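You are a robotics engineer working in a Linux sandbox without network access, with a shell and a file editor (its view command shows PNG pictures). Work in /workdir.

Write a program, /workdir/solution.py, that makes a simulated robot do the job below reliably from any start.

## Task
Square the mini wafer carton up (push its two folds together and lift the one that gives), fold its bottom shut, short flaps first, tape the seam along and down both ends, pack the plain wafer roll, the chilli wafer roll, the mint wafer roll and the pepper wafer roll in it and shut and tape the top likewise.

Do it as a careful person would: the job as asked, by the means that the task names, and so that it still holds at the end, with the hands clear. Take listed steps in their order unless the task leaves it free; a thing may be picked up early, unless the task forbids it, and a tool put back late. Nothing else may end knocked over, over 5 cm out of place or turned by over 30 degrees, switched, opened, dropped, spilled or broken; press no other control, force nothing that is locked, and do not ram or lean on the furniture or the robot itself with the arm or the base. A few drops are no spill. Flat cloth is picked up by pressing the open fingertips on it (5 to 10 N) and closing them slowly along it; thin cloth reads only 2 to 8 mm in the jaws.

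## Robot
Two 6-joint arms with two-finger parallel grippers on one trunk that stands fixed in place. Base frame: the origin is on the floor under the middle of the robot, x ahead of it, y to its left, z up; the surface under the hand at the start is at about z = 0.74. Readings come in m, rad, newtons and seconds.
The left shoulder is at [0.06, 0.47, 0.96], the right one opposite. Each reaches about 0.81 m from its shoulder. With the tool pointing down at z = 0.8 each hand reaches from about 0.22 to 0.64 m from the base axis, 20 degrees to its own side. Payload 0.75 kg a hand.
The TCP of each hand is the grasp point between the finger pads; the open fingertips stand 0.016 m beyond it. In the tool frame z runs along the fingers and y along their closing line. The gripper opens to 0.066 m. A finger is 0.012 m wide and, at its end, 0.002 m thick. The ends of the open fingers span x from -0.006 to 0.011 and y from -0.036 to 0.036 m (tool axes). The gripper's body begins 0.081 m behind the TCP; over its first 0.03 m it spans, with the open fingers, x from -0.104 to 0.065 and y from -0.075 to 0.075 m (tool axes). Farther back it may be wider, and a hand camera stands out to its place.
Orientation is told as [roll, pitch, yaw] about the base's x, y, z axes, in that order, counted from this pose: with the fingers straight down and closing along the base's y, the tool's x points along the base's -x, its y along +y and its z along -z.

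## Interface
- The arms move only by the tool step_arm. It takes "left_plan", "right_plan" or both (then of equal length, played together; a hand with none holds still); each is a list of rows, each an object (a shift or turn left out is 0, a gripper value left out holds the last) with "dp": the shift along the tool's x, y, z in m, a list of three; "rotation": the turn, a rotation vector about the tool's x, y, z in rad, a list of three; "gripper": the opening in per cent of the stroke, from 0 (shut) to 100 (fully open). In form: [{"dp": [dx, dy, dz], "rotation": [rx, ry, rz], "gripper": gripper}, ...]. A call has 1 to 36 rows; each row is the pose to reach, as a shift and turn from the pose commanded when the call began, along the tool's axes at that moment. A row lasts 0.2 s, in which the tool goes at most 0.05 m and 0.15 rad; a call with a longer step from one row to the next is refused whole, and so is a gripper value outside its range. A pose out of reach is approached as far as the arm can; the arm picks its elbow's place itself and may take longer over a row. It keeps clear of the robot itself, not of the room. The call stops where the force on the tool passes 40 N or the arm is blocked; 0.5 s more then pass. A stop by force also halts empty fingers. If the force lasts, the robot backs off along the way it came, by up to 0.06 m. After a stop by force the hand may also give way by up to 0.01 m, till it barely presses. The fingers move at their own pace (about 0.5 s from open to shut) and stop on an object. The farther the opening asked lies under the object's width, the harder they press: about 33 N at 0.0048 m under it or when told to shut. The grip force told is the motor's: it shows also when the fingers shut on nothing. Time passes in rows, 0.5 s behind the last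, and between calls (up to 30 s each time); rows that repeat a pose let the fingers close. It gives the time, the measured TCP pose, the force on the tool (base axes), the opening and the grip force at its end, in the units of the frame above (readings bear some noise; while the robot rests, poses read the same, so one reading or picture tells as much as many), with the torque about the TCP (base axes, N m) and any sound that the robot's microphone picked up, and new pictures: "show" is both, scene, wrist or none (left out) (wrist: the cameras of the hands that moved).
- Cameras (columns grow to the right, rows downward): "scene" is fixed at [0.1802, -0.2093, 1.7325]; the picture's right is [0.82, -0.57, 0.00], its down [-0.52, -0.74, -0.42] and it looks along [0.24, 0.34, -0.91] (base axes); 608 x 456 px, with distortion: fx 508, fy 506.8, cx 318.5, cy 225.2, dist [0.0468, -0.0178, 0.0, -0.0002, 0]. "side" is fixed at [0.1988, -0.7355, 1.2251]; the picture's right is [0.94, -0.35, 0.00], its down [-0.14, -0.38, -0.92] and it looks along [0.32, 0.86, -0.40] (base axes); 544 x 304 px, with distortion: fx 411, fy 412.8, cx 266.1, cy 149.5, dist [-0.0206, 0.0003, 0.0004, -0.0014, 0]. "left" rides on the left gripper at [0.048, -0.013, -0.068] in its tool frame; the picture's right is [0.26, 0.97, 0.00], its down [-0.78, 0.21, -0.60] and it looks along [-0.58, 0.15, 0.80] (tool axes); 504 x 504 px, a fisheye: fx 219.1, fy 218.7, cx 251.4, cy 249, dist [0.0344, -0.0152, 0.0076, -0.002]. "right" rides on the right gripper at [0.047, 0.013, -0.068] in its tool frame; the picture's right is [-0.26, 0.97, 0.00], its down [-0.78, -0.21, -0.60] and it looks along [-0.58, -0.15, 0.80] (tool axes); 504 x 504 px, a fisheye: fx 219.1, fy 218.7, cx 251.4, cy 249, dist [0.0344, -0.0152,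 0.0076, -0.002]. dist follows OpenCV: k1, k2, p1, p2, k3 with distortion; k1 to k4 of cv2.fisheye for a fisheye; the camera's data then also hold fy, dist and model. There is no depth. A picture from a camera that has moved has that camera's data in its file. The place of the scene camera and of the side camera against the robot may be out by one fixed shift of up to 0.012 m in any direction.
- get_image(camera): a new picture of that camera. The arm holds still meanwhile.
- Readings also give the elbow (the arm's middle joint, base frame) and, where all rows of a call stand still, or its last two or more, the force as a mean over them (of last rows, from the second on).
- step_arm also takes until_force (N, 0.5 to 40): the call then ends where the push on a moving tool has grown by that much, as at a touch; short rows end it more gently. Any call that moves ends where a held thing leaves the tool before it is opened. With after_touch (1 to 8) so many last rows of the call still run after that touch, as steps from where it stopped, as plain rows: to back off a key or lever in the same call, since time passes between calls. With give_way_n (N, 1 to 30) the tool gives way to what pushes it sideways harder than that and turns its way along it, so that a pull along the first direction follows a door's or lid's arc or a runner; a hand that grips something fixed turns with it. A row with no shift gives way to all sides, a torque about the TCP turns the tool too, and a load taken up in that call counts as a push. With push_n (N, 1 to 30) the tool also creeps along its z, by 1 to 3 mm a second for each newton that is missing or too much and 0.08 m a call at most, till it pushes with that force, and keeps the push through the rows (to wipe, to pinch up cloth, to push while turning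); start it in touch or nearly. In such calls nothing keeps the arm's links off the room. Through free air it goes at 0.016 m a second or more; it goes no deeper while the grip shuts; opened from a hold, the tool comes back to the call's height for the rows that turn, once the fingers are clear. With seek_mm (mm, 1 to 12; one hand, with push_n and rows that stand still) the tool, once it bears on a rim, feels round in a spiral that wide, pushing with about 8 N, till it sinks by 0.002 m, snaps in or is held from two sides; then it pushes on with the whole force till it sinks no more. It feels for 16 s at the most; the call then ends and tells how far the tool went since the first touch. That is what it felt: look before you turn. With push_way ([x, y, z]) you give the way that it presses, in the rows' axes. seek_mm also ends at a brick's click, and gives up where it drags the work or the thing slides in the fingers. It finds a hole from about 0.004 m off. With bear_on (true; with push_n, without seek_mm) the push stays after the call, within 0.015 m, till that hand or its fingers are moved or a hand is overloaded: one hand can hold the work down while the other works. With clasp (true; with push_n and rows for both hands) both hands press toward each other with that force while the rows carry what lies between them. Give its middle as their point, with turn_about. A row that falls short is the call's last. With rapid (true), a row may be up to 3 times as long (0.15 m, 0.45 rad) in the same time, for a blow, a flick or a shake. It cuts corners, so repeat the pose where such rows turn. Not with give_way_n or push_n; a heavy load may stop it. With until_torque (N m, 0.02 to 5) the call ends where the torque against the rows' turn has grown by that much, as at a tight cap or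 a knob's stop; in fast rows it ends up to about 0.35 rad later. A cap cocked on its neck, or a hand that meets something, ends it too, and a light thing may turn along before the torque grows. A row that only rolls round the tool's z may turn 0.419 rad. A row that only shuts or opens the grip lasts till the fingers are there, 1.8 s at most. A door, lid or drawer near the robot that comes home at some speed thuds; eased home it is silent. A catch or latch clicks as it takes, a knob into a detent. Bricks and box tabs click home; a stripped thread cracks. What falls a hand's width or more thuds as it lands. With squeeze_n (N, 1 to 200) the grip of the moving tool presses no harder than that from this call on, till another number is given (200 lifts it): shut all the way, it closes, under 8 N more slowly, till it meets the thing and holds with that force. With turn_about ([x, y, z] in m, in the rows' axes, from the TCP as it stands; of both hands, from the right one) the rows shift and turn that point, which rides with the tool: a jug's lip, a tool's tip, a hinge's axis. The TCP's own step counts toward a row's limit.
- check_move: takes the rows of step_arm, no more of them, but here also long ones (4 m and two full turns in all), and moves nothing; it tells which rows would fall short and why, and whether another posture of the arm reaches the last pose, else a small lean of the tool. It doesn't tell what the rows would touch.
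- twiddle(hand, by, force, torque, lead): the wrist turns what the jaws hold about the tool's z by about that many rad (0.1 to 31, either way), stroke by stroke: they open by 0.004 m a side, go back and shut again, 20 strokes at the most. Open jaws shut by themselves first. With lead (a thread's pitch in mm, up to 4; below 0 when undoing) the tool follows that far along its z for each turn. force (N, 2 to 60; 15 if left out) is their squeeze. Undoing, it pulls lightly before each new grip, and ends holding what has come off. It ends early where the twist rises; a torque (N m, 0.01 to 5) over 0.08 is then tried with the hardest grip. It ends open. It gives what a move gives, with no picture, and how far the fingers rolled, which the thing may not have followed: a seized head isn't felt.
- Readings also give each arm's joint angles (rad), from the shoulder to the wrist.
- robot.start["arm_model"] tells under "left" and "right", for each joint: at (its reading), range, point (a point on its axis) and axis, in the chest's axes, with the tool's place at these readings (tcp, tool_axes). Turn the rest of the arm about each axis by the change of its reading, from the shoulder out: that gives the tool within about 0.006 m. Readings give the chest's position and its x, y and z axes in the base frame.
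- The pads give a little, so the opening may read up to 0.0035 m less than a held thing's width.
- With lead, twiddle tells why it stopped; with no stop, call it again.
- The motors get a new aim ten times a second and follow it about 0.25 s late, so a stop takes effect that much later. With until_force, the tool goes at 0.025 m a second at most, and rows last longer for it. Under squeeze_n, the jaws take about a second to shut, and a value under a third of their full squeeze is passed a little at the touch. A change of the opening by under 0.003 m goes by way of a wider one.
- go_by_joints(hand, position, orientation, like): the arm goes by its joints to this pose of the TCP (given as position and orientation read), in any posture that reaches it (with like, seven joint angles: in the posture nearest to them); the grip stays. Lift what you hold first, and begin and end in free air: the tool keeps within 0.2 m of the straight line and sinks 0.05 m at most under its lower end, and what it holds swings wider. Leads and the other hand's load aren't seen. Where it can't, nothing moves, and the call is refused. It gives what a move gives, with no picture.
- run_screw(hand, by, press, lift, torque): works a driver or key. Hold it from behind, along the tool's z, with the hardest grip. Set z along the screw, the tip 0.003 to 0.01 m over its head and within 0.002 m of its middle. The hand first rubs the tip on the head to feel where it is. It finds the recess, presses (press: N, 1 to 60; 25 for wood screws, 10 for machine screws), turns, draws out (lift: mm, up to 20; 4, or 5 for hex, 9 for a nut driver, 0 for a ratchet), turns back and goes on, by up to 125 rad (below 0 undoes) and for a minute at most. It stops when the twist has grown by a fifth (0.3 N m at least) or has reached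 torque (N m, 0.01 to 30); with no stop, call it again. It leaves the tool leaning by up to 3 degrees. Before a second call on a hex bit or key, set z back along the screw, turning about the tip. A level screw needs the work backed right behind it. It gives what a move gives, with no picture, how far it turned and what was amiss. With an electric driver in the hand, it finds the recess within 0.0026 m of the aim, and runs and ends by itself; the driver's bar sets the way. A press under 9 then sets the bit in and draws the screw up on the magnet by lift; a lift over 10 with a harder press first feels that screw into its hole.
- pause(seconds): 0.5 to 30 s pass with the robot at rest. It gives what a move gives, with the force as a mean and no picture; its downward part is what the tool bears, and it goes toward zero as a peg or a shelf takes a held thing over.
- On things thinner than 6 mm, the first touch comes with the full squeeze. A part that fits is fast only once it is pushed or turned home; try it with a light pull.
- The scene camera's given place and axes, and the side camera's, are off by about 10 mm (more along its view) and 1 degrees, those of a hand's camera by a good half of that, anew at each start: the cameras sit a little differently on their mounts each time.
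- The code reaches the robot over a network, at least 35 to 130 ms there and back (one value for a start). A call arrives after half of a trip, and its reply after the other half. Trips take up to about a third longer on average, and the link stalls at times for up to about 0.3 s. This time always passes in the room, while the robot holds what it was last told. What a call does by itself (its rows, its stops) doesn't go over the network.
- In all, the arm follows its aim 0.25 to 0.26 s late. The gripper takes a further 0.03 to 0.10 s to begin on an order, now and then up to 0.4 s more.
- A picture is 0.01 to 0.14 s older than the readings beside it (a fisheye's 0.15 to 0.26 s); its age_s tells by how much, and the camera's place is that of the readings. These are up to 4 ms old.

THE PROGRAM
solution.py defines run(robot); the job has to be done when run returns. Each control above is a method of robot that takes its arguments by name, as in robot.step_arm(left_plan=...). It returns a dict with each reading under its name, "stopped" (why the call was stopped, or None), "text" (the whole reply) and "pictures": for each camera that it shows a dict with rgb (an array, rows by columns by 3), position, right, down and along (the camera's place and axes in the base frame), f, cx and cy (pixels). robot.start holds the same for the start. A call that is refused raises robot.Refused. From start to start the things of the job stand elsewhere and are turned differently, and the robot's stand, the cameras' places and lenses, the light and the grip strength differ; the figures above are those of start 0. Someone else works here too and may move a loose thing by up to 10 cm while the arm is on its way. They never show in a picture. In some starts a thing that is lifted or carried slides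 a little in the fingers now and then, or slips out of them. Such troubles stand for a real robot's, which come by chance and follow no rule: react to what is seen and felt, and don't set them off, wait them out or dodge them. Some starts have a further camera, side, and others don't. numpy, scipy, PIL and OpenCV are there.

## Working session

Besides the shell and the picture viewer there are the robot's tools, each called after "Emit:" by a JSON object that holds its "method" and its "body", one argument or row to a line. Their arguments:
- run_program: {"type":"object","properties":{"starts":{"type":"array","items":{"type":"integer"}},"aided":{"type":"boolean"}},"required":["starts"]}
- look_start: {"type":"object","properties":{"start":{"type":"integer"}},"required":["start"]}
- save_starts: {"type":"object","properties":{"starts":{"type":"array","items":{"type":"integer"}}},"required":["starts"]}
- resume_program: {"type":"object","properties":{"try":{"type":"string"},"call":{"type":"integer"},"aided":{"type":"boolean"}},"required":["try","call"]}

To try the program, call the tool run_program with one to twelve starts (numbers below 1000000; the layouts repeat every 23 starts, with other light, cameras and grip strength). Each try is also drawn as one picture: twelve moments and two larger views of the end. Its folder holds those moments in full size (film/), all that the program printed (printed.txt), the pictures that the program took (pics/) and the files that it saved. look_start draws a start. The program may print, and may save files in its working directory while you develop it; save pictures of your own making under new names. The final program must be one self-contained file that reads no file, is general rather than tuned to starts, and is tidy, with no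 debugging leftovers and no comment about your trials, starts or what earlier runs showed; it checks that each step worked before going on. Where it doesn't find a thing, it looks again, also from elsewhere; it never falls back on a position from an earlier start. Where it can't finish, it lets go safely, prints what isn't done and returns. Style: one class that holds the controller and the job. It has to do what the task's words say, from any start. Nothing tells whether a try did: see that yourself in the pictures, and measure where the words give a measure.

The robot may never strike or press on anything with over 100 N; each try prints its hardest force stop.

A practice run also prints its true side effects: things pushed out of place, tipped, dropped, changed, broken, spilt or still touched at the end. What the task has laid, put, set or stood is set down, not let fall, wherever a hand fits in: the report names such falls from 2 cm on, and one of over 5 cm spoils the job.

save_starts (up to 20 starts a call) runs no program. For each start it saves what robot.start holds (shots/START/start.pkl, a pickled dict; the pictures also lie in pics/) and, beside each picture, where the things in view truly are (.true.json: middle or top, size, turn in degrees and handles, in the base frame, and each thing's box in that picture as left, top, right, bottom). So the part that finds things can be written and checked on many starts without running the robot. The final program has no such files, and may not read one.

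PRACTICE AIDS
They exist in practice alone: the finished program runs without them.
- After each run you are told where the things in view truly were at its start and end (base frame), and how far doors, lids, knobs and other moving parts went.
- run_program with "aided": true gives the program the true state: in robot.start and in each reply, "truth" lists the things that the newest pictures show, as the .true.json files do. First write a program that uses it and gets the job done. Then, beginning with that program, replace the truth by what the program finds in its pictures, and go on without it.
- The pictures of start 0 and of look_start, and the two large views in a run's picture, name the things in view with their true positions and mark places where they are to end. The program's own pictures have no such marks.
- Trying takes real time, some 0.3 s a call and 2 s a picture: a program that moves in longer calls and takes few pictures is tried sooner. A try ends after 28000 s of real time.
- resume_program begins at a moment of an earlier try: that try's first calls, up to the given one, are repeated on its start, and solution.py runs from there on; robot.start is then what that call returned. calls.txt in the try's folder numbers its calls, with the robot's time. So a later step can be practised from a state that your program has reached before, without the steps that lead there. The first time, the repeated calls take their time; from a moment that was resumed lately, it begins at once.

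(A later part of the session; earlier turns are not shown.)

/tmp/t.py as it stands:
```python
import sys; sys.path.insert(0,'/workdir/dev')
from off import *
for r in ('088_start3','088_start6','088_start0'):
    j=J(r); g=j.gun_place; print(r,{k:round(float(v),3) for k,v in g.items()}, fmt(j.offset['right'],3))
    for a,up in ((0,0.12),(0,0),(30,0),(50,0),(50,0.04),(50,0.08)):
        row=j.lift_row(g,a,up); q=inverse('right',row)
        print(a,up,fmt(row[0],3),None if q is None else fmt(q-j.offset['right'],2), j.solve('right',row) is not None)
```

```bash
cd /workdir; cat src/2_vision.py src/3_find.py
```

```text
    # ------------------------------------------------------------------ cameras and calibration

    @staticmethod
    def told_camera(picture):
        axes = np.column_stack([picture['right'], picture['down'], picture['along']])
        return np.array(picture['position']), Rotation.from_matrix(axes).as_matrix()

    def snap(self, hand):
        """A picture from a hand's camera, its fingers blacked out, with the joint readings at which it was taken."""
        picture = self.robot.get_image(camera=hand)['pictures'][hand]
        place, view = self.told_camera(picture)
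        axes = view @ self.told_mount[hand][1].T
        q = inverse(hand, (place - axes @ self.told_mount[hand][0], axes), self.read_joints(hand))
        shot = {**picture, 'rgb': picture['rgb'].copy(), 'hand': hand, 'q': self.read_joints(hand) if q is None else q}
        position, axes = forward(hand, shot['q'] + self.offset[hand])
        for side in (-1, 1):
            corners = (FINGER + Y * self.gap(hand) / 2) * [1, side, 1]
            edges = np.vstack([np.linspace(a, b, 9) for a in corners for b in corners])
            spots = np.column_stack(self.pixels(shot, position + edges @ axes.T))
            cv2.fillConvexPoly(shot['rgb'], cv2.convexHull(np.clip(spots, -200, 700).astype(np.int32)), (0, 0, 0))
        return shot

    def camera(self, shot):
        """Where the camera of a shot truly was."""
        hand = shot['hand']
        position, axes = forward(hand, shot['q'] + self.offset[hand])
        return position + axes @ self.mount[hand][0], axes @ self.mount[hand][1]

    def pixels(self, shot, points):
        place, view = self.camera(shot)
        x, y, z = np.moveaxis((points - place) @ view, -1, 0)
        radius = np.hypot(x, y) + 1e-9
        angle = np.arctan2(radius, z)
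        bent = angle * np.polyval([*shot['dist'][::-1], 1], angle ** 2)
        scale = np.where(angle < 1.3, bent, 9) / radius
        return ((shot['f'] * x * scale + shot['cx']).astype(np.float32),
                (shot['fy'] * y * scale + shot['cy']).astype(np.float32))

    def sample(self, shot, points):
        """The colours that a shot shows at a grid of points."""
        return cv2.remap(np.ascontiguousarray(shot['rgb']), *self.pixels(shot, points), cv2.INTER_LINEAR)

    @staticmethod
    def grid(origin, across, down, width, height):
        columns, rows = np.meshgrid(np.arange(width), np.arange(height))
        return origin + columns[..., None] * across + rows[..., None] * down

    def features(self, shot, plane):
        """Marks in a shot that is flattened onto a plane: their spots, descriptors, places and rays."""
        grey = cv2.cvtColor(self.sample(shot, self.grid(*plane)), cv2.COLOR_RGB2GRAY)
        block = np.ones((9, 9), np.uint8)
        lit = cv2.erode((cv2.morphologyEx(grey, cv2.MORPH_CLOSE, block) > 60).astype(np.uint8), block)
        sift = cv2.SIFT_create(contrastThreshold=0.03)
        marks = list({mark.pt: mark for mark in sift.detect(grey, lit) if mark.size < 14}.values())
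        if len(marks) < 10:
            return None
        for mark in marks:
            mark.angle = 0
        marks, codes = sift.compute(grey, marks)
        spots = np.array([mark.pt for mark in marks]) - 0.25
        places = plane[0] + spots @ np.array(plane[1:3])
        place, view = self.camera(shot)
        rays = (places - place) @ view
        return spots, np.sqrt(codes / (codes.sum(axis=1, keepdims=True) + 1)), places, \
            rays / np.linalg.norm(rays, axis=1, keepdims=True)

    @staticmethod
    def matches(a, b):
        likeness = a[1] @ b[1].T * (np.linalg.norm(a[0][:, None] - b[0], axis=2) < 80)
        first, second = np.arange(len(likeness)), likeness.argmax(axis=1)
        best, mutual = likeness[first, second], likeness.argmax(axis=0)[second] == first
        likeness[first, second] = 0
        good = mutual & (best > 0.88) & (1 - best < 0.6 * (1 - likeness.max(axis=1)))
        if good.sum() < 10:
            return []
        first, second = first[good], second[good]
        agree = cv2.findHomography(a[0][first], b[0][second], cv2.RANSAC, 3.0)[1].ravel() > 0
        return list(zip(first[agree], second[agree])) if agree.sum() >= 10 else []

    def landmarks(self, shots):
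        """Marks on the table and the leaflet that three or more shots show: (shot, landmark, ray) and places."""
        slope = X * cos(60) + Z * sin(60)
        planes = [(np.array([0.68, 0.42, 0.75]), -Y / 1000, -X / 1000, 880, 520),
                  (np.array([0.67, 0.35, TABLE]) + slope * 0.34, -Y / 1000, -slope / 1000, 700, 380)]
        sightings, places = [], []
        for plane in planes:
            found = {k: marks for k, shot in enumerate(shots) if (marks := self.features(shot, plane))}
            groups = {}
            for m in found:
                for n in (n for n in found if n < m):
                    for i, j in self.matches(found[m], found[n]):
                        group = groups.get((m, i), frozenset([(m, i)])) | groups.get((n, j), frozenset([(n, j)]))
                        groups.update(dict.fromkeys(group, group))
            for group in set(groups.values()):
                if len(group) >= 3 and len({k for k, _ in group}) == len(group):
                    sightings += [(k, len(places), *found[k][3][i]) for k, i in group]
                    places.append(np.median([found[k][2][i] for k, i in group], axis=0))
        return np.array(sightings), np.array(places)

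    def adjust(self, shots, sightings, places):
        """Fit the joints' offsets and the cameras' mounts to the sightings. Gives their errors and the places."""
        seen_in, landmark, rays = sightings[:, 0].astype(int), sightings[:, 1].astype(int), sightings[:, 2:]
        spread = np.array(([0.02] * 3 + [0.05] * 3 + [0.004] * 3 + [0.008] * 3) * 2
                          + ([0.0004] * 3 + [0.001] * 3) * len(shots))
        state = np.zeros(len(spread))

        def blocks(values, columns, count):
            return sparse.bsr_matrix((values, columns, np.arange(len(values) + 1)),
                                     shape=(3 * len(values), values.shape[2] * count)).tocsr()

        def adopt():
            for hand, values in zip(HANDS, state[:24].reshape(2, 12)):
                self.offset[hand] = values[:6].copy()
                self.mount[hand] = self.told_mount[hand][0] + values[6:9], rotation(values[9:]) @ self.told_mount[hand][1]

        for tolerance in (0.1, 0.05, 0.02, 0.01, 0.005, 0.003, 0.003, 0.003, 0.003):
            adopt()
            chain = np.hstack([np.zeros((6 * len(shots), 24)), np.eye(6 * len(shots))])
            eyes, views = [], []
            for k, (shot, jitter) in enumerate(zip(shots, state[24:].reshape(-1, 6))):
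                hand, (place, view) = shot['hand'], self.camera(shot)
                q = shot['q'] + self.offset[hand]
                (position, axes), joints = forward(hand, q), jacobian(hand, q)
                joints[:3] += np.cross(joints[3:].T, place - position).T
                column = 12 * HANDS.index(hand)
                chain[6 * k:6 * k + 6, column:column + 12] = np.hstack([joints, np.kron(np.eye(2), axes)])
                eyes.append(place + jitter[:3])
                views.append(rotation(jitter[3:]) @ view)
            seen = np.einsum('nij,nj->ni', np.array(views)[seen_in], rays)
            toward = places[landmark] - np.array(eyes)[seen_in]
            reach = np.linalg.norm(toward, axis=1, keepdims=True)
            toward /= reach
            errors = np.linalg.norm(toward - seen, axis=1)
            weight = 500 / np.sqrt(1 + (errors / tolerance) ** 2)[:, None, None]
            by_place = weight * (np.eye(3) - toward[:, :, None] * toward[:, None, :]) / reach[:, :, None]
            by_camera = np.concatenate([-by_place, weight * np.cross(np.eye(3), seen[:, None])], axis=2)
            miss = (weight[:, 0] * (toward - seen)).ravel()
            cameras, points = blocks(by_camera, seen_in, len(shots)), blocks(by_place, landmark, len(places))
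            firmness = np.tile(np.eye(3) * 400, (len(places), 1, 1))
            np.add.at(firmness, landmark, np.einsum('nki,nkj->nij', by_place, by_place))
            slack = blocks(np.linalg.inv(firmness), np.arange(len(places)), len(places))
            link = cameras.T @ points
            normal = chain.T @ (cameras.T @ cameras - link @ slack @ link.T).toarray() @ chain
            slope = chain.T @ (cameras.T @ miss - link @ (slack @ (points.T @ miss)))
            step = -np.linalg.solve(normal + np.diag(spread ** -2), slope + state / spread ** 2)
            state += step
            places = places - (slack @ (points.T @ miss + link.T @ (chain @ step))).reshape(-1, 3)
        adopt()
        return errors, places

    def calibrate(self):
        """Learn how far the joints' readings and the cameras' told places are off, from views of the table."""
        shots = []
        self.travel({hand: self.rest_pose(hand, STROKE) for hand in HANDS})
        for hand in HANDS:
            for posture in CALIBRATION_POSTURES:
                self.travel({hand: (*forward(hand, posture), None)})
                shots.append(self.snap(hand))
            self.travel({hand: self.rest_pose(hand)})
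            table = np.vstack([self.sample(shot, self.grid(np.array([0.2, -0.4, TABLE]), X / 100, Y / 100, 42, 80))
                               for shot in shots if shot['hand'] == hand]).reshape(-1, 3)
            tints = -np.diff(np.log(table[table.min(axis=1) > 70] + 8.0), axis=1)
            white = np.zeros(2)
            for width in (0.25, 0.15, 0.08):
                white = np.median(tints[np.linalg.norm(tints - white, axis=1) < width], axis=0)
            self.white[hand] = white
        sightings, places = self.landmarks(shots)
        if len(sightings) < 400:
            raise RuntimeError('too few landmarks to calibrate on')
        errors, places = self.adjust(shots, sightings, places)
        for hand in HANDS:
            self.aim[hand] = forward(hand, self.joints[hand] + self.offset[hand])
        agreeing = np.bincount(sightings[errors < 0.006, 0].astype(int), minlength=len(shots))
        if (errors < 0.006).mean() < 0.85 or (agreeing.reshape(2, -1) >= 15).sum(axis=1).min() < 5:
            raise RuntimeError('the calibration views disagree')
        leaflet = places[(places[:, 0] > 0.6) & (places[:, 2] > 0.81) & (np.abs(places[:, 1]) < 0.2)]
        if len(leaflet) > 20:
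            self.leaflet_foot = np.percentile(leaflet[:, 0] - (leaflet[:, 2] - TABLE) * cos(60) / sin(60), 15)
        return shots

    def look(self, hands, target, reach=0.28, lean=35, bearing=0):
        """Pictures of a spot from each hand's own side, turned round the spot by `bearing`."""
        goals = {}
        for hand in hands:
            for more, out in ((0, 0), (8, 0), (8, 0.04), (16, 0.04), (-15, 0), (24, 0.08), (-30, 0), (30, 0.15)):
                away = heading(SIDE[hand] * (105 + bearing)) * sin(lean + more) + Z * cos(lean + more)
                axes = frame(-away, -X)
                goals[hand] = target + away * (reach + out) - axes @ self.mount[hand][0], axes, STROKE
                if self.solve(hand, goals[hand], margin=0.1) is not None \
                        and self.clearance(hand, goals[hand])[[0, 1, 2, -1]].min() > 0.02:
                    break
        self.travel(goals)
        return [self.snap(hand) for hand in hands]


    # ------------------------------------------------------------------ finding the things

    @staticmethod
    def box_frame(box):
        """The carton's middle and its axes: along it, from its near to its far wall, and toward its lower flaps."""
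        along = heading(box['yaw'])
        across = turn(along, box['roll']) @ Z
        height = box['z'] if box['roll'] else TABLE + CARD + WIDTH / 2 * sin(box['shear'])
        return np.array([box['x'], box['y'], height]), np.column_stack([along, across, np.cross(along, across)])

    def box_walls(self, box):
        """For each wall: its middle, the way along it and the way out of the carton."""
        centre, axes = self.box_frame(box)
        along, slant = axes[:, 0], axes[:, 1] * sin(box['shear']) - axes[:, 0] * cos(box['shear'])
        walls = {}
        for name, reach, edge in (('near', -slant * WIDTH, along), ('far', slant * WIDTH, along),
                                  ('left', along * LENGTH, slant), ('right', -along * LENGTH, slant)):
            out = unit(reach - edge * (reach @ edge))
            walls[name] = centre + (reach + out * CARD) / 2, edge, out
        return walls

    def box_slabs(self, box):
        down, slabs = self.box_frame(box)[1][:, 2], []
        for name, (middle, edge, out) in self.box_walls(box).items():
            half, hinge = (WIDTH / 2, SHORT_HINGE) if name in HANDS else (LENGTH / 2, LONG_HINGE)
            slabs.append(slab(middle, edge * half, out * CARD / 2, down * hinge))
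            for way, angle in ((-down, box[name]), (down, box['lower'])):
                flap = way * cos(angle) - out * sin(angle)
                slabs.append(slab(middle + way * hinge + flap * FLAP / 2, edge * (half - 0.003), flap * FLAP / 2,
                                  np.cross(edge, flap) * CARD / 2))
        return slabs

    def apart(self, box, points):
        """How far some points keep from the block that a carton takes up."""
        centre, axes = self.box_frame(box)
        corners, local = (np.vstack(self.box_slabs(box)) - centre) @ axes, (points - centre) @ axes
        return np.maximum(corners.min(axis=0) - local, local - corners.max(axis=0)).max(axis=1).min()

    @staticmethod
    def gun_frame(gun):
        """The middle of the gun's handle and its axes: toward the nose, toward the roll and along the roll's axle."""
        axes = turn(Z, gun['yaw']) @ turn(Y, gun['pitch']) @ turn(X, gun['roll'])
        return np.array([gun['x'], gun['y'], gun['z']]), axes

    def gun_parts(self, gun, parts=GUN_PARTS):
        origin, axes = self.gun_frame(gun)
        return [(origin + part @ axes.T, colour) for part, colour in parts]

    def lying_gun(self, gun):
        return self.gun_parts(gun, GUN_PARTS + GUN_BACK if gun['roll'] else GUN_PARTS)

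    def tints(self, shot, points):
        """Hue and saturation at a grid of points, and where the picture is light enough to tell them."""
        rgb = self.sample(shot, points)
        red, yellow = np.moveaxis(-np.diff(np.log(rgb + 8.0), axis=-1) - self.white[shot['hand']], -1, 0)
        saturation = np.hypot(red, yellow)
        lit = (rgb.max(axis=-1) > np.where(saturation > 0.2, 20, 52)).astype(np.uint8)
        lit = cv2.erode(cv2.dilate(lit, np.ones((3, 3), np.uint8)), np.ones((5, 5), np.uint8))
        return np.degrees(np.arctan2(yellow, red)), saturation, lit

    def shares(self, shot, points, colours):
        """How much of each colour a grid of points shows, and where no other thing is in the way."""
        hue, saturation, lit = self.tints(shot, points)
        shares = []
        for colour in colours:
            low, high, pale, full = COLOURS[colour]
            shares.append(((hue - low) % 360 < high - low) * ramp(saturation, pale, full))
        shares = np.stack(shares, axis=-1).astype(np.float32)
        foreign = ((saturation > 0.3) & (shares.max(axis=-1) == 0)).astype(np.uint8)
        return shares, lit * (1 - cv2.dilate(foreign, np.ones((3, 3), np.uint8))).astype(np.float32)

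    def fit(self, shots, parts_of, guess, spread, sizes=(60, 120, 240), needed=0.05):
        """Fit a model's outline to the shots. `parts_of(state)` lists convex parts with their colours, and `spread`
        tells how far the free entries of the state may be off. Gives the state and the share of the outline that fits,
        which counts for less unless one shot shows the `needed` share of that outline."""
        state, names = dict(guess), list(spread)
        prior = np.array([spread[name] for name in names])
        colours = sorted({colour for _, colour in parts_of(state) if colour})

        def corners(candidate):
            return np.vstack([part for part, _ in parts_of(candidate)])

        def smooth(image):
            return cv2.GaussianBlur(image, (0, 0), 1.6).reshape(*image.shape[:2], -1)

        def mended(image):
            return cv2.morphologyEx(image, cv2.MORPH_CLOSE, np.ones((len(image) // 100 * 2 + 1,) * 2)).reshape(image.shape)

        def drawn(candidate, place, axes, focal, size):
            canvas = np.zeros((3 * size, 3 * size, 3), np.uint8)
            for part, colour in sorted(parts_of(candidate),
                                       key=lambda p: -np.linalg.norm(p[0].mean(axis=0) - place) if p[1] else 0):
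                local = (part - place) @ axes
                spots = (local[:, :2] / np.maximum(local[:, 2:], 0.03) * focal + size / 2) * 3 + 1
                cv2.fillConvexPoly(canvas, cv2.convexHull(np.round(spots * 16).astype(np.int32)),
                                   [255 * (colour == other) for other in colours], shift=4)
            small = cv2.resize(mended(canvas), (size, size), interpolation=cv2.INTER_AREA)
            return smooth(small[..., :len(colours)].astype(np.float32) / 255)

        for size in sizes:
            points = corners(state)
            centre = (points.max(axis=0) + points.min(axis=0)) / 2
            radius = np.linalg.norm(points - centre, axis=1).max() * (1.1 + 20 / size)
            nudges = [2 * radius / size / np.abs(corners({**state, name: state[name] + 1e-4}) - points).max() * 1e-4
                      for name in names]
            views = []
            for shot in shots:
                place = self.camera(shot)[0]
                axes, focal = frame(centre - place, X), size / 2 * np.linalg.norm(centre - place) / radius
                fine = 480 // size
                step = axes[:, :2].T / focal / fine
                rays = self.grid(place + axes[:, 2] - step.sum(axis=0) * (240 + (fine - 1) / 2), *step, 480, 480)
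                shares, known = self.shares(shot, rays, colours)
                shares, known = (cv2.resize(image, (size, size), interpolation=cv2.INTER_AREA)
                                 for image in (mended(shares) * known[..., None], known))
                known = smooth(known)
                views.append(((place, axes, focal, size), smooth(shares) / (known + 1e-3), ramp(known, 0.6, 0.95)))
            for _ in range(6):
                normal = np.diag(np.append(prior, 0.5) ** -2)
                slope = np.append([guess[name] - state[name] for name in names] / prior ** 2, 0)
                fitting = shown = covered = 1e-9
                for view, seen, known in views:
                    model = drawn(state, *view)
                    band = (model > 0.03) & (model < 0.97)
                    miss, edge = (seen - model)[band], (model * (1 - model))[band]
                    columns = [((drawn({**state, name: state[name] + nudge}, *view)
                                 - drawn({**state, name: state[name] - nudge}, *view)) / (2 * nudge))[band]
                               for name, nudge in zip(names, nudges)] + [edge]
                    weight = (known * (0.02 + smooth(seen * (1 - seen))))[band] / (1 + (miss / 0.35) ** 2)
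                    columns = np.array(columns)
                    normal += columns * weight @ columns.T * 20
                    slope += columns @ (weight * miss) * 20
                    outline = np.broadcast_to(known, band.shape)[band] * (edge > 0.2)
                    fitting, shown = fitting + outline @ (np.abs(miss) < 0.45), shown + outline.sum()
                    covered = max(covered, outline.sum() / (1 + (edge > 0.2).sum()))
                steps = np.linalg.solve(normal, slope)[:-1] / nudges
                for name, nudge, change in zip(names, nudges, np.clip(steps, -3, 3)):
                    state[name] += change * nudge
                if np.abs(steps).max() < 0.1:
                    break
        return state, fitting / shown * min(1, covered / needed)

    def patch(self, shots, colour, size, near, radius):
        """The middle and heading of the patch of a colour that best fits `size` on the level of `near`, or None."""
        count = int(radius * 1000)
        points = self.grid(near - (X + Y) * radius, X * 0.002, Y * 0.002, count, count)
        found, seen = 0, 1e-6
        for shot in shots:
            toward = self.camera(shot)[0] - points
            weight = self.tints(shot, points)[2] * (toward[..., 2] / np.linalg.norm(toward, axis=-1)) ** 8
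            found, seen = found + self.shares(shot, points, [colour])[0][..., 0] * weight, seen + weight
        mask = cv2.medianBlur((found / seen > 0.5).astype(np.uint8), 3)
        pieces = cv2.findContours(mask, cv2.RETR_EXTERNAL, cv2.CHAIN_APPROX_SIMPLE)[0]
        pieces = sorted((piece for piece in pieces if cv2.contourArea(piece) > 20), key=cv2.contourArea, reverse=True)
        best, least = None, 0.03
        for group in pieces[:6]:
            for piece in pieces:
                joined = np.vstack([group, piece])
                if (np.sort(cv2.minAreaRect(joined)[1])[::-1] * 0.002 < np.array(size) + 0.015).all():
                    group = joined
            middle, sides, angle = cv2.minAreaRect(group)
            misfit = np.linalg.norm(np.sort(sides)[::-1] * 0.002 - size)
            if misfit < least:
                least = misfit
                best = points[0, 0] + np.append(middle, 0) * 0.002, (angle + 90 * (sides[1] > sides[0])) % 180
        return best

    def box_parts(self, box):
        return [(corners, 'card') for corners in self.box_slabs(box)]

    def fit_box(self, shots, guesses):
        """The carton as it fits the shots from one of the guesses, or from beside them; None if nothing fits."""
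        best, most = None, 0.74
        for shift in [0 * X] + [heading(angle) * 0.07 for angle in range(0, 360, 60)]:
            for guess in guesses:
                spread = {'x': 0.05, 'y': 0.05, 'yaw': 15}
                if guess['lower'] == 0 and guess['shear'] > 10:
                    spread['shear'] = 15
                spread.update({flap: 15 for flap in ('near', 'far') if 10 < guess[flap] < 90})
                guess = {**guess, 'x': guess['x'] + shift[0], 'y': guess['y'] + shift[1]}
                box, fitting = self.fit(shots, self.box_parts, guess, spread)
                if fitting > most:
                    best, most = box, fitting
            if most > 0.82:
                break
        return best

    def expect(self, *changes):
        """Note what may become of the carton, the likeliest first."""
        self.outcomes = [{**self.box, **change} for change in changes]

    def find_box(self, hands=HANDS):
        """Look at the carton, and tell which of the expected outcomes has come about."""
        hands, guesses = [hand for hand in hands if not self.holding(hand)], self.outcomes or [self.box]
        self.box = guesses[0]
        for bearing, reach in ((0, 0.34), (25, 0.38), (-25, 0.38)):
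            box = self.fit_box(self.look(hands, self.box_frame(self.box)[0], reach, 35, bearing), guesses)
            if box:
                self.box, self.outcomes = box, []
                return
        raise RuntimeError('the carton is not to be made out')

    def approach_box(self, row_of, hands=HANDS):
        """Bring the hands to `row_of(hand)` by the carton, and see from there that it has not been moved: it has to
        show where it is known to be, or just as it showed before it was found anew."""
        eyes = [hand for hand in hands if not self.holding(hand)] or [hand for hand in HANDS if hand not in hands]
        shown, fitted = self.box, 1
        for _ in range(4):
            self.travel({hand: row_of(hand) for hand in hands})
            box, fitting = self.fit([self.snap(hand) for hand in eyes], self.box_parts, self.box,
                                    {'x': 0.02, 'y': 0.02, 'yaw': 5})
            moved = min(np.abs(np.vstack(self.box_slabs(box)) - np.vstack(self.box_slabs(other))).max()
                        for other in (self.box, shown))
            self.note('approach', moved, fitting)
            if moved < 0.013 and fitting > min(0.7, fitted - 0.05):
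                return
            shown, fitted = box, fitting
            self.find_box()
        raise RuntimeError('the carton does not stay in its place')

    def fit_gun(self, shots, near):
        """The gun as it lies on the table, either side up, or None."""
        handle = self.patch(shots, 'red', (0.126, 0.033), np.array([*near[:2], TABLE + 0.035]), 0.33)
        if not handle:
            return None
        (x, y, _), yaw = handle
        spread = {'x': 0.02, 'y': 0.02, 'yaw': 8}
        guesses = [dict(x=x, y=y, z=TABLE + z, yaw=(yaw + back + 180) % 360 - 180, pitch=pitch, roll=roll)
                   for back in (0, 180) for z, pitch, roll in ((0.029, 0, 0), (0.021, -4, 180))]
        fits = [self.fit(shots, self.lying_gun, guess, spread, (60, 120), 0.7) for guess in guesses]
        gun, fitting = self.fit(shots, self.lying_gun, max(fits, key=lambda fit: fit[1])[0], spread, (240,), 0.7)
        self.note('fit_gun', fitting, gun['x'], gun['y'], gun['yaw'], gun['roll'])
        return gun if fitting > 0.75 else None

    def fit_roll(self, shots, name, near, radius=0.3):
        return self.patch(shots, name, (0.102, 0.052), np.array([*near[:2], TABLE + ROLL_RADIUS]), radius)

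    def search(self, hand, name, finder, near, shots=()):
        """What `finder(shots, spot)` finds in the given shots or, failing that, in new ones from round a spot."""
        found, inward = shots and finder(shots, near), -Y * SIDE[hand]
        for shift in (0 * X, X * 0.08, -X * 0.08, inward * 0.13, -inward * 0.1, X * 0.17, -X * 0.15, inward * 0.26):
            found = found or finder(self.look([hand], near + shift, 0.33 if shift.any() else 0.25, 10), near + shift)
        if not found:
            raise RuntimeError(f'the {name} is nowhere to be seen')
        return found

    def find_roll(self, name, near, shots):
        self.rolls[name] = self.search('left', f'{name} roll', lambda s, spot: self.fit_roll(s, name, spot), near, shots)

    def survey(self, shots):
        """Find the flat carton, the gun and the rolls."""
        middle, right, left = (np.array([0.42, y, TABLE + 0.012]) for y in (0, -0.36, 0.3))
        label, yaw = self.search('right', 'carton', lambda s, spot: self.patch(s, 'label', (0.235, 0.07), spot, 0.33),
                                 middle, shots)
        x, y, _ = label + heading(yaw) * WIDTH / 2
        self.box = dict(x=x, y=y, z=TABLE, yaw=yaw, roll=0, shear=2, lower=0, **dict.fromkeys(FLAPS, 0))
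        self.gun = self.gun_place = self.search('right', 'tape gun', self.fit_gun, right, shots)
        for name in ROLLS:
            self.find_roll(name, left, shots)
        self.find_box()

    def room(self, points, but=None):
        """How far points keep from the gun and from the rolls on the table, `but` one."""
        bars = [(middle - heading(yaw) * 0.033, middle + heading(yaw) * 0.033, 0.029, 0.05)
                for name, (middle, yaw) in self.rolls.items() if name != but and name not in self.packed]
        origin, axes = self.gun_frame(self.gun)
        bars += [(origin + axes[:, :2] @ a, origin + axes[:, :2] @ b, radius, height) for a, b, radius, height in (
            ((-0.058, 0), (0.07, 0), 0.013, 0.046), ((0.124, 0.028), (0.126, 0.028), 0.054, 0.058),
            ((0.17, 0), (0.229, -0.031), 0.02, 0.056))]
        least = np.inf
        for start, end, radius, height in bars:
            offsets, run = (points - start)[:, :2], (end - start)[:2]
            aside = np.linalg.norm(offsets - np.outer(np.clip(offsets @ run / (run @ run), 0, 1), run), axis=1)
            least = min(least, np.maximum(aside - radius, points[:, 2] - TABLE - height).min())
        return least
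```

```bash
cd /workdir; cat src/4_square.py src/5_shut.py
```

```text
    # ------------------------------------------------------------------ squaring the carton up

    def fold_row(self, hand, box, out=0.0, up=0.0):
        """Leaning fingertips `out` from a fold and `up` over the table; they straddle a fold that has already risen."""
        outward, risen = heading(box['yaw']) * SIDE[hand], hand == 'right' and box['shear'] > FLAT
        spot = np.array([box['x'], box['y'], TABLE + 0.0015 + up]) \
            + outward * ((LENGTH + WIDTH * cos(box['shear'])) / 2 + 0.003 + out)
        axes = frame(-outward * sin(23) - Z * cos(23), heading(box['yaw'] + 90))
        return tip_at(spot + (Z * (WIDTH * sin(box['shear']) - 0.004) - outward * 0.008) * risen, axes,
                      0.0185 if risen else 0.003)

    def fold_room(self, box):
        """How far hands at the flat carton's folds keep from the other things."""
        points = []
        for hand in HANDS:
            position, axes, gap = self.fold_row(hand, box, 0.012)
            backs = [(x, side * (gap / 2 + 0.002 + 0.27 * back), TIP - back)
                     for x in (-0.012, 0.012) for side in (-1, 1) for back in np.linspace(0, 0.08, 9)]
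            points.append(position + np.vstack([backs, HAND_HULL[7:]]) @ axes.T)
        return self.room(np.vstack(points))

    def slide_room(self, start, end):
        """How far the flat carton keeps from the other things as it slides from one place to another."""
        rim = np.array([(u, v) for u in np.linspace(-0.193, 0.193, 21) for v in np.linspace(-0.115, 0.115, 13)
                        if abs(u) > 0.19 or abs(v) > 0.11])
        points = []
        for share in np.linspace(0.2, 1, 5):
            x, y, yaw = (start[key] + (end[key] - start[key]) * share for key in ('x', 'y', 'yaw'))
            points.append((x, y, TABLE) + rim @ [heading(yaw), heading(yaw + 90)])
        return self.room(np.vstack(points))

    def squaring_site(self):
        """The best place for squaring the flat carton up."""
        def merit(site):
            return (min(self.fold_room(site), 0.015) + min(self.slide_room(self.box, site), 0.012)
                    - 0.04 * abs(site['x'] - 0.365) - 0.01 * abs(site['y'] + 0.04) - 0.0001 * abs(site['yaw'] - 90))

        return max(({**self.box, 'x': x, 'y': y, 'yaw': yaw} for x in np.arange(0.335, 0.4, 0.015)
                    for y in np.arange(-0.1, 0.03, 0.008) for yaw in (85, 90, 95)), key=merit)

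    def placed_well(self):
        return (abs(self.box['x'] - 0.365) < 0.045 and abs(self.box['yaw'] - 90) < 10
                and self.fold_room(self.box) > min(0.004, self.fold_room(self.squaring_site()) - 0.005))

    def slide_flat(self):
        """Slide the flat carton, under a fingertip of each hand, to where there is room at both folds."""
        def row(hand, x, y, yaw, height):
            outward = heading(yaw) * SIDE[hand]
            axes = frame(-outward * sin(10) - Z * cos(10), heading(yaw + 90))
            return tip_at(np.array([x, y, TABLE + 0.009 + height]) + outward * 0.13, axes, 0)

        self.approach_box(lambda hand: row(hand, self.box['x'], self.box['y'], self.box['yaw'], 0.1))
        site = self.squaring_site()
        start, end = ([box[key] for key in ('x', 'y', 'yaw')] for box in (self.box, site))
        self.expect(site, {})
        self.sweep(row, [start + [0.1], start + [0.015], start + [0]], 4)
        self.press(dict.fromkeys(HANDS, -Z * 7))
        self.sweep(row, [start + [0], end + [0]], 16, hold=2)
        self.release(dict.fromkeys(HANDS, Z * 0.08))
        self.find_box()

    def square_up(self):
        """Push the folds together, lift the one that gives, and bend the walls well past square."""
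        self.approach_box(lambda hand: self.fold_row(hand, self.box, 0.008, 0.1))
        box, along, flat = self.box, heading(self.box['yaw']), self.box['shear'] < FLAT
        corner = np.array([box['x'], box['y'], TABLE + CARD]) + along * ((LENGTH + WIDTH * cos(box['shear'])) / 2 + 0.008)
        axes = self.aim['right'][1]

        def fold(angle):
            return corner - along * (LENGTH + WIDTH * cos(angle)) + Z * WIDTH * sin(angle)

        def arc(*angles):
            gaps = [0.003 + 0.0155 * round(2 * ramp(angle, 40, 70)) / 2 if flat else 0.0185 for angle in angles]
            return [tip_at(fold(angle) + axes[:, 1] * (-gap / 2 if flat else 0.005), axes, gap)
                    for angle, gap in zip(angles, gaps)]

        def spread():
            return np.linalg.norm(self.tip('left') - self.tip('right'))

        up = (0.0075, 0.0095, 0.0055)[self.squarings % 3] if flat else 0.004
        self.squarings += 1
        self.expect(*({'shear': angle, **dict(zip('xy', (corner + fold(angle)) / 2))} for angle in (83, 45)), {})
        self.move({hand: self.fold_row(hand, box, 0.008, 0.02) for hand in HANDS})
        self.move({'left': self.fold_row('left', box, 0.008, 0.001), 'right': self.fold_row('right', box, 0.008, up)},
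                  speed=0.005, push={'left': -Z * 6})
        self.move({'right': self.fold_row('right', box, -0.01, up)}, speed=0.004)
        self.press({'left': -along * 4 - Z * 2, 'right': along * (14 if flat else 2)})
        if flat:
            self.check('pressed')
            before = spread()
            self.shift({'right': Z * 0.028 + along * 0.003}, speed=0.004)
            self.move({'right': arc(21, 30)}, speed=0.008, push={'right': unit(corner - fold(30)) * 12}, hold=2)
            self.note('spread', before - spread())
            self.check('lifted')
            if spread() > before - 0.005:
                self.move({'right': self.fold_row('right', box, -0.005, up)}, speed=0.008, push={'right': along * 6})
                raise RuntimeError('the fold does not give')
        self.move({'right': arc(*np.arange(72, 35 if flat else box['shear'], -10.4)[::-1])}, speed=0.012, rise=4,
                  push={'right': unit(corner - fold(60)) * 10})
        self.check('72')
        self.press({'right': along * 8 - Z * 22})
        self.release({'left': along * 0.05 + Z * 0.11})
        self.move({'right': arc(84, 96)}, speed=0.012, push={'right': along * 3 - Z * 22})
        self.move({'right': arc(106, 112)}, speed=0.012, push={'right': along * 2 - Z * 12})
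        for angle in (117, 122, 128, 134):
            self.move({'right': arc(angle)}, speed=0.006, hold=2)
            if self.tip('right')[2] < fold(126)[2]:
                break
        self.call('pause', seconds=6)
        self.check('122')
        self.move({'right': arc(115, 105, 95, 82)}, speed=0.015, push={'right': 0 * Z}, rise=1)
        self.release({'right': Z * 0.06 - along * 0.06})
        self.find_box()

    def clasp_row(self, hand, x, y, z, yaw, roll, slope, out=0.001):
        """A shut fingertip on an end wall: `roll` turns the hand about its fingers, which point down by `slope`."""
        along = heading(yaw)
        inward = -along * SIDE[hand]
        axes = turn(np.cross(Z, inward), slope) @ turn(along, roll) @ frame(inward, Z)
        return tip_at(np.array([x, y, z]) - inward * (END + out), axes, 0)

    def clasp(self, up):
        """Take the carton between a fingertip of each hand, `up` over its middle. Gives the key of that clasp."""
        def key(higher):
            return *(self.box_frame(self.box)[0] + Z * (up + higher)), self.box['yaw'], -90, 25

        self.approach_box(lambda hand: self.clasp_row(hand, *key(0.07), 0.07))
        self.sweep(self.clasp_row, [(*key(0.07), 0.07), (*key(0.005), 0.025), (*key(0), 0.001)], 5)
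        self.press({hand: -heading(self.box['yaw']) * SIDE[hand] * 10 for hand in HANDS})
        return key(0)

    def carry(self, keys, rows, **options):
        """Move the clasped carton, having felt that it is between the fingertips."""
        if np.linalg.norm(self.tip('left') - self.tip('right')) < 2 * END - 0.01:
            raise RuntimeError('the carton is not between the fingertips')
        self.sweep(self.clasp_row, keys, rows, push={'left': -Y * 10, 'right': Y * 10}, **options)

    def unclasp(self):
        self.release({hand: Y * SIDE[hand] * 0.025 + Z * 0.005 for hand in HANDS}, speed=0.01)
        self.shift({hand: Y * SIDE[hand] * 0.04 + Z * 0.09 for hand in HANDS})

    def stand_up(self):
        """Stand the squared carton with its bottom flaps up."""
        (x, y), z, start = CLOSING_SITE, TABLE + LONG_HINGE + FLAP, self.clasp(0.015)
        lifted, turned = (x, y, TABLE + 0.17, 90, -90, 12), (x + 0.015, y, TABLE + 0.16, 90, 0, 12)
        self.expect({'x': x, 'y': y, 'z': z, 'yaw': 90, 'roll': 90}, {})
        self.carry([start, (*start[:2], TABLE + 0.13, start[3], -90, 18), lifted], 5)
        self.carry([lifted, turned], 15)
        self.check('turned')
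        self.carry([turned, (x + 0.015, y, z - 0.002, 90, 0, 20)], 8, hold=2)
        self.unclasp()
        self.find_box()

    def turn_over(self):
        """Stand the carton on its taped bottom."""
        self.centre_box()
        (x, y), z, start = PACKING_SITE, TABLE + LONG_HINGE + CARD / 2, self.clasp(-0.02)
        lifted, turned = ((*start[:2], TABLE + 0.16, 90, roll, 12) for roll in (-90, 90))
        self.expect({'x': x, 'y': y, 'yaw': 90})
        self.carry([start, lifted], 7)
        self.carry([lifted, turned], 30)
        self.check('turned')
        self.carry([turned, (x, y, z + 0.035, 90, 90, 30), (x, y, z + 0.016, 90, 90, 40)], 7, hold=2)
        self.check('down')
        self.unclasp()
        self.find_box()

    def turned_over(self):
        """Tell from the tape's ends on which face the carton stands; its outline is the same either way."""
        if self.box['lower'] == 0:
            ends = self.find_tape(self.tape_ends(self.top()[2] - 0.025), self.tape_ends(TABLE + 0.025))
            if ends is None:
                raise RuntimeError('the carton stands on neither face')
            if ends == 1:
                self.box.update(z=TABLE + LONG_HINGE + CARD / 2, lower=90, **dict.fromkeys(FLAPS, 0))
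                self.long_flaps_set = False
                self.find_box()
        return self.box['lower'] == 90


    # ------------------------------------------------------------------ shutting the flaps

    def flap_row(self, hand, name, angle, radius=0.055, off=0.004, along=0.0):
        """A shut fingertip `off` the outside of an upper flap that is folded in by `angle`."""
        middle, edge, out = self.box_walls(self.box)[name]
        inward = -heading(self.box['yaw']) * SIDE[hand]
        if name in HANDS:
            hinge, out, axes = middle + Z * SHORT_HINGE, -inward, frame(inward * sin(50) - Z * cos(50), -X)
        else:
            upright = Z * cos(18) + out * sin(18)
            hinge, axes = middle + Z * LONG_HINGE + edge * along, frame(inward * sin(40) - upright * cos(40), upright)
        return tip_at(hinge + (Z * cos(angle) - out * sin(angle)) * radius + (out * cos(angle) + Z * sin(angle)) * off,
                      axes, 0)

    def rim_row(self, hand, aside, lean, twist, gap, out=0.0, up=0.0):
        """A finger that lies over an end's rim, `aside` from its middle, and holds the short flap down. The hand
        leans toward the robot and twists, so that its other finger can fold the far long flap."""
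        middle, edge, _ = self.box_walls(self.box)[hand]
        inward, far = -heading(self.box['yaw']) * SIDE[hand], heading(self.box['yaw'] - 90)
        far, upright = far * cos(lean) + Z * sin(lean), Z * cos(lean) - far * sin(lean)
        fingers, back = inward * sin(54) - upright * cos(54), inward * cos(54) + upright * sin(54)
        across, back = far * cos(twist) + back * sin(twist), back * cos(twist) - far * sin(twist)
        rim = middle + edge * aside + Z * (SHORT_HINGE + up) - inward * out
        return tip_at(rim + fingers * 0.036 + back * 0.0108 + across * (gap / 2 + 0.0117), frame(fingers, back), gap)

    def crease_short_flaps(self):
        """Bend both short flaps well in, so that they spring back only part of the way. This squares the walls."""
        def row(hand, angle, radius=0.05, off=0.004):
            return self.flap_row(hand, hand, angle, radius, off)

        self.centre_box()
        self.approach_box(lambda hand: row(hand, 0, 0.08, 0.05))
        self.expect({'left': 56, 'right': 56, 'shear': max(self.box['shear'], 87)}, {'left': 56}, {'right': 56}, {})
        self.sweep(row, [(0, 0.08, 0.05), (0, 0.05, 0.02), (0, 0.05, 0.004)], 3)
        self.sweep(row, [(0,), (112,)], 14, hold=8)
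        self.check('creased')
        self.sweep(row, [(112, 0.05, 0.004), (60, 0.05, 0.02), (40, 0.06, 0.06)], 4)
        self.find_box()

    def shut_flaps(self):
        """Hold the short flaps down, fold the long ones over them and press these flat."""
        def row(hand, lean, twist, gap, out, up):
            if hand == 'left':
                return self.rim_row(hand, -0.041, 0, 0, 0, out, up)
            return self.rim_row(hand, 0.021, lean, twist, gap, out, up)

        def near(angle, radius, off):
            return self.flap_row('left', 'near', angle, radius, off, -0.065)

        def far(angle, radius, off):
            return self.flap_row('right', 'far', angle, radius, off, -0.085)

        over, down = (8, 12, STROKE, 0.04, 0.07), (8, 12, STROKE, 0, RIM)
        half, most, whole = (25, 25, 0.062, 0, RIM), (37, 34, 0.045, 0, RIM), (39, 35, 0.03, 0, RIM)
        self.centre_box()
        self.approach_box(lambda hand: row(hand, *over))
        across = heading(self.box['yaw'] - 90)
        self.expect({'near': 52, 'far': 52, 'left': 87, 'right': 87}, {'near': 20, 'far': 20})
        self.sweep(row, [over, (8, 12, STROKE, 0.005, 0.03), down], 5)
        self.press(dict.fromkeys(HANDS, -Z * 11))
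        self.check('short')
        self.sweep(row, [down, half, most, whole], 4, ['right'])
        self.check('far')
        self.release({'left': heading(self.box['yaw']) * 0.06 + Z * 0.09})
        self.move({'left': [near(0, 0.11, 0.03), near(0, 0.06, 0.025)]})
        for angles, force in (((0, 15, 30), 5), ((45, 60), 7), ((78,), 8)):
            self.move({'left': [near(angle, 0.053, 0.004) for angle in angles]}, 0.008,
                      push={'left': (across * cos(angles[-1]) - Z * sin(angles[-1])) * force})
            self.check(f'near{angles[-1]}')
        self.sweep(row, [whole, most, half], 3, ['right'], push={'right': 0 * Z})
        self.sweep(row, [half, (25, 25, 0.062, 0.06, 0.045), (25, 25, 0.062, 0.06, 0.12)], 4, ['right'])
        self.move({'left': near(90, 0.053, 0.003)}, 0.005, push={'left': -Z * 12})
        self.feel_shut('left')
        self.check('near90')
        self.travel({'right': far(25, 0.11, 0.03)})
        self.move({'right': far(25, 0.058, 0.012)})
        self.move({'right': [far(angle, 0.055, 0.004) for angle in (35, 50, 70, 90)]}, 0.008, push={'right': -Z * 9})
        self.feel_shut('right')
        self.check('both')
        self.call('pause', seconds=10)
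        self.release(dict.fromkeys(HANDS, Z * 0.1))
        self.long_flaps_set = True
        self.find_box()

    def feel_shut(self, hand):
        """A fingertip that presses on a long flap has to come to rest level with the carton's top."""
        self.note('shut', hand, self.tip(hand)[2] - self.top()[2])
        if abs(self.tip(hand)[2] - self.top()[2]) > 0.008:
            self.long_flaps_set = False
            raise RuntimeError('a long flap does not lie flat')

    def turn_box(self, x, y, yaw):
        """Take the standing carton between two fingertips and slide it round on the table. For a long reach, the
        hands lean farther toward their shoulders."""
        def leaning(stretch, hand, x, y, yaw, out, up):
            bearing, lean = 90 + (yaw - 90) * ({'left': 0.8, 'right': 0.45}[hand] - 0.35 * stretch), 27 + 22 * stretch
            axes = frame(-heading(bearing) * SIDE[hand] * sin(lean) - Z * cos(lean), -Z * SIDE[hand])
            return tip_at(np.array([x, y, self.box['z'] + up]) + heading(yaw) * SIDE[hand] * (END + out), axes, 0)

        def row(hand, *key):
            rows = [leaning(stretch, hand, *key) for stretch in np.linspace(0, 1, 41)]
            return next((row for row in rows if np.linalg.norm(self.wrist(hand, row)) < 0.585), rows[-1])

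        self.approach_box(lambda hand: row(hand, self.box['x'], self.box['y'], self.box['yaw'], 0.035, 0.13))
        start, end = [self.box[key] for key in ('x', 'y', 'yaw')], [x, y, yaw]
        self.expect({'x': x, 'y': y, 'yaw': yaw}, {})
        self.sweep(row, [start + [0.035, 0.13], start + [0.025, 0.013], start + [-0.002, 0.013]], 5)
        self.sweep(row, [start + [-0.002, 0.013], end + [-0.002, 0.013]], 18, hold=2)
        self.sweep(row, [end + [-0.002, 0.013], end + [0.025, 0.016], end + [0.035, 0.13]], 4)
        self.find_box()
```

```bash
cd /workdir; ls dev; cat dev/b.py dev/full.py dev/t.py dev/tabs.py; cat dev/devlib.py 2>/dev/null; ls runs | tail -20
```

```text
an1.py
an2.py
b.py
ba.py
cam.py
dry.py
e.py
e061.py
e062.py
e1.py
e2.py
e_pass.py
fit.py
full.py
geo.py
harness.py
lib.py
m.py
mk.py
mk.sh
off.py
ov.py
sfm.py
sub.py
t.py
tabs.py
x.py
#!/usr/bin/env python3
"""b.py exp.py [run_folder_prefix call]: solution.py = src + harness + exp;  b.py: the clean program"""
import sys,glob,base64,zlib,subprocess,os
src=''.join(open(f).read() for f in sorted(glob.glob('/workdir/src/*.py')))
if len(sys.argv)>1:
    blob=''
    if len(sys.argv)>2:
        run=sorted(glob.glob(f'/workdir/runs/{sys.argv[2]}*'),key=len)[0]; blob=base64.b64encode(zlib.compress(open(f'{run}/state_{sys.argv[3]}.pkl','rb').read())).decode(); print(run)
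    src+=open('/workdir/dev/harness.py').read()+open(sys.argv[1]).read()+f'\nBLOB={blob!r}\n'
compile(src,'solution.py','exec'); open('/workdir/solution.py','w').write(src); subprocess.run('date')
def run(robot):
    j=start(robot); j.checking=False
    j.work()
def see(j,t):
    j.check(t)
    s=j.snap('right'); position, axes = forward('right', s['q'] + j.offset['right'])
    h,f=j.fit([s],lambda gun:[(position + part @ axes.T, c) for part, c in j.gun_parts(gun)[1:]],j.held,{'x':.01,'z':.01,'pitch':8,'y':.004,'yaw':6,'roll':6})
    o,A=j.gun_frame(h); print('   held',f'{f:.2f}',fmt((o+A@ROLLER)*1000),fmt([h['pitch'],h['yaw'],h['roll']],1))
Dev.describe=lambda s,T: ''
import sys; sys.path.insert(0,'/workdir/dev')
from off import *
import re
ims=[]
for r in sys.argv[1:]:
    last=-99
    for line in open(folder(r)+'/notes.txt'):
        m=re.match(r'#(\d+) (bare|rips)',line)
        if not m: continue
        if m[2]=='rips': want=True; continue
        if not want: continue
        want=False; n=int(m[1]); j=J(r,n); al=heading(j.box['yaw']); ac=heading(j.box['yaw']-90); parts=[]
        for k,h in ((n,'right'),(n-1,'left')):
            s=shot(r,k); o=j.top()+al*SIDE[h]*END
            im=np.ascontiguousarray(j.sample(s,j.grid(o-ac*0.06+Z*0.005,ac/1000,-Z/1000,120,100))); im=np.clip(im*(140/im.mean()),0,255).astype(np.uint8)
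            for d in (25,45,65,85): im[d,:8]=(0,255,0)
            im[:6,60]=(0,255,0); parts.append(im)
        top=[j.sample(shot(r,k),j.grid(j.top()-ac*0.06+al*SIDE[h]*0.125,ac/1000,-al*SIDE[h]/1000,120,125)) for k,h in ((n,'right'),(n-1,'left'))]
        im=np.vstack([parts[0][::-1],top[0],top[1][::-1],parts[1]]).copy(); cv2.putText(im,f'{r[4:].replace("start","")}#{n}',(2,228),0,0.45,(0,255,0),1); ims.append(np.pad(im,((0,4),(0,4),(0,0))))
sheet(ims,12)
091_start6
092_start6
093_start0
094_start0
095_start0
096_start1
096_start10
096_start11
096_start2
096_start4
096_start6
097_start2
098_start10
098_start13
098_start14
098_start23
098_start26
098_start28
098_start4
098_start6
```

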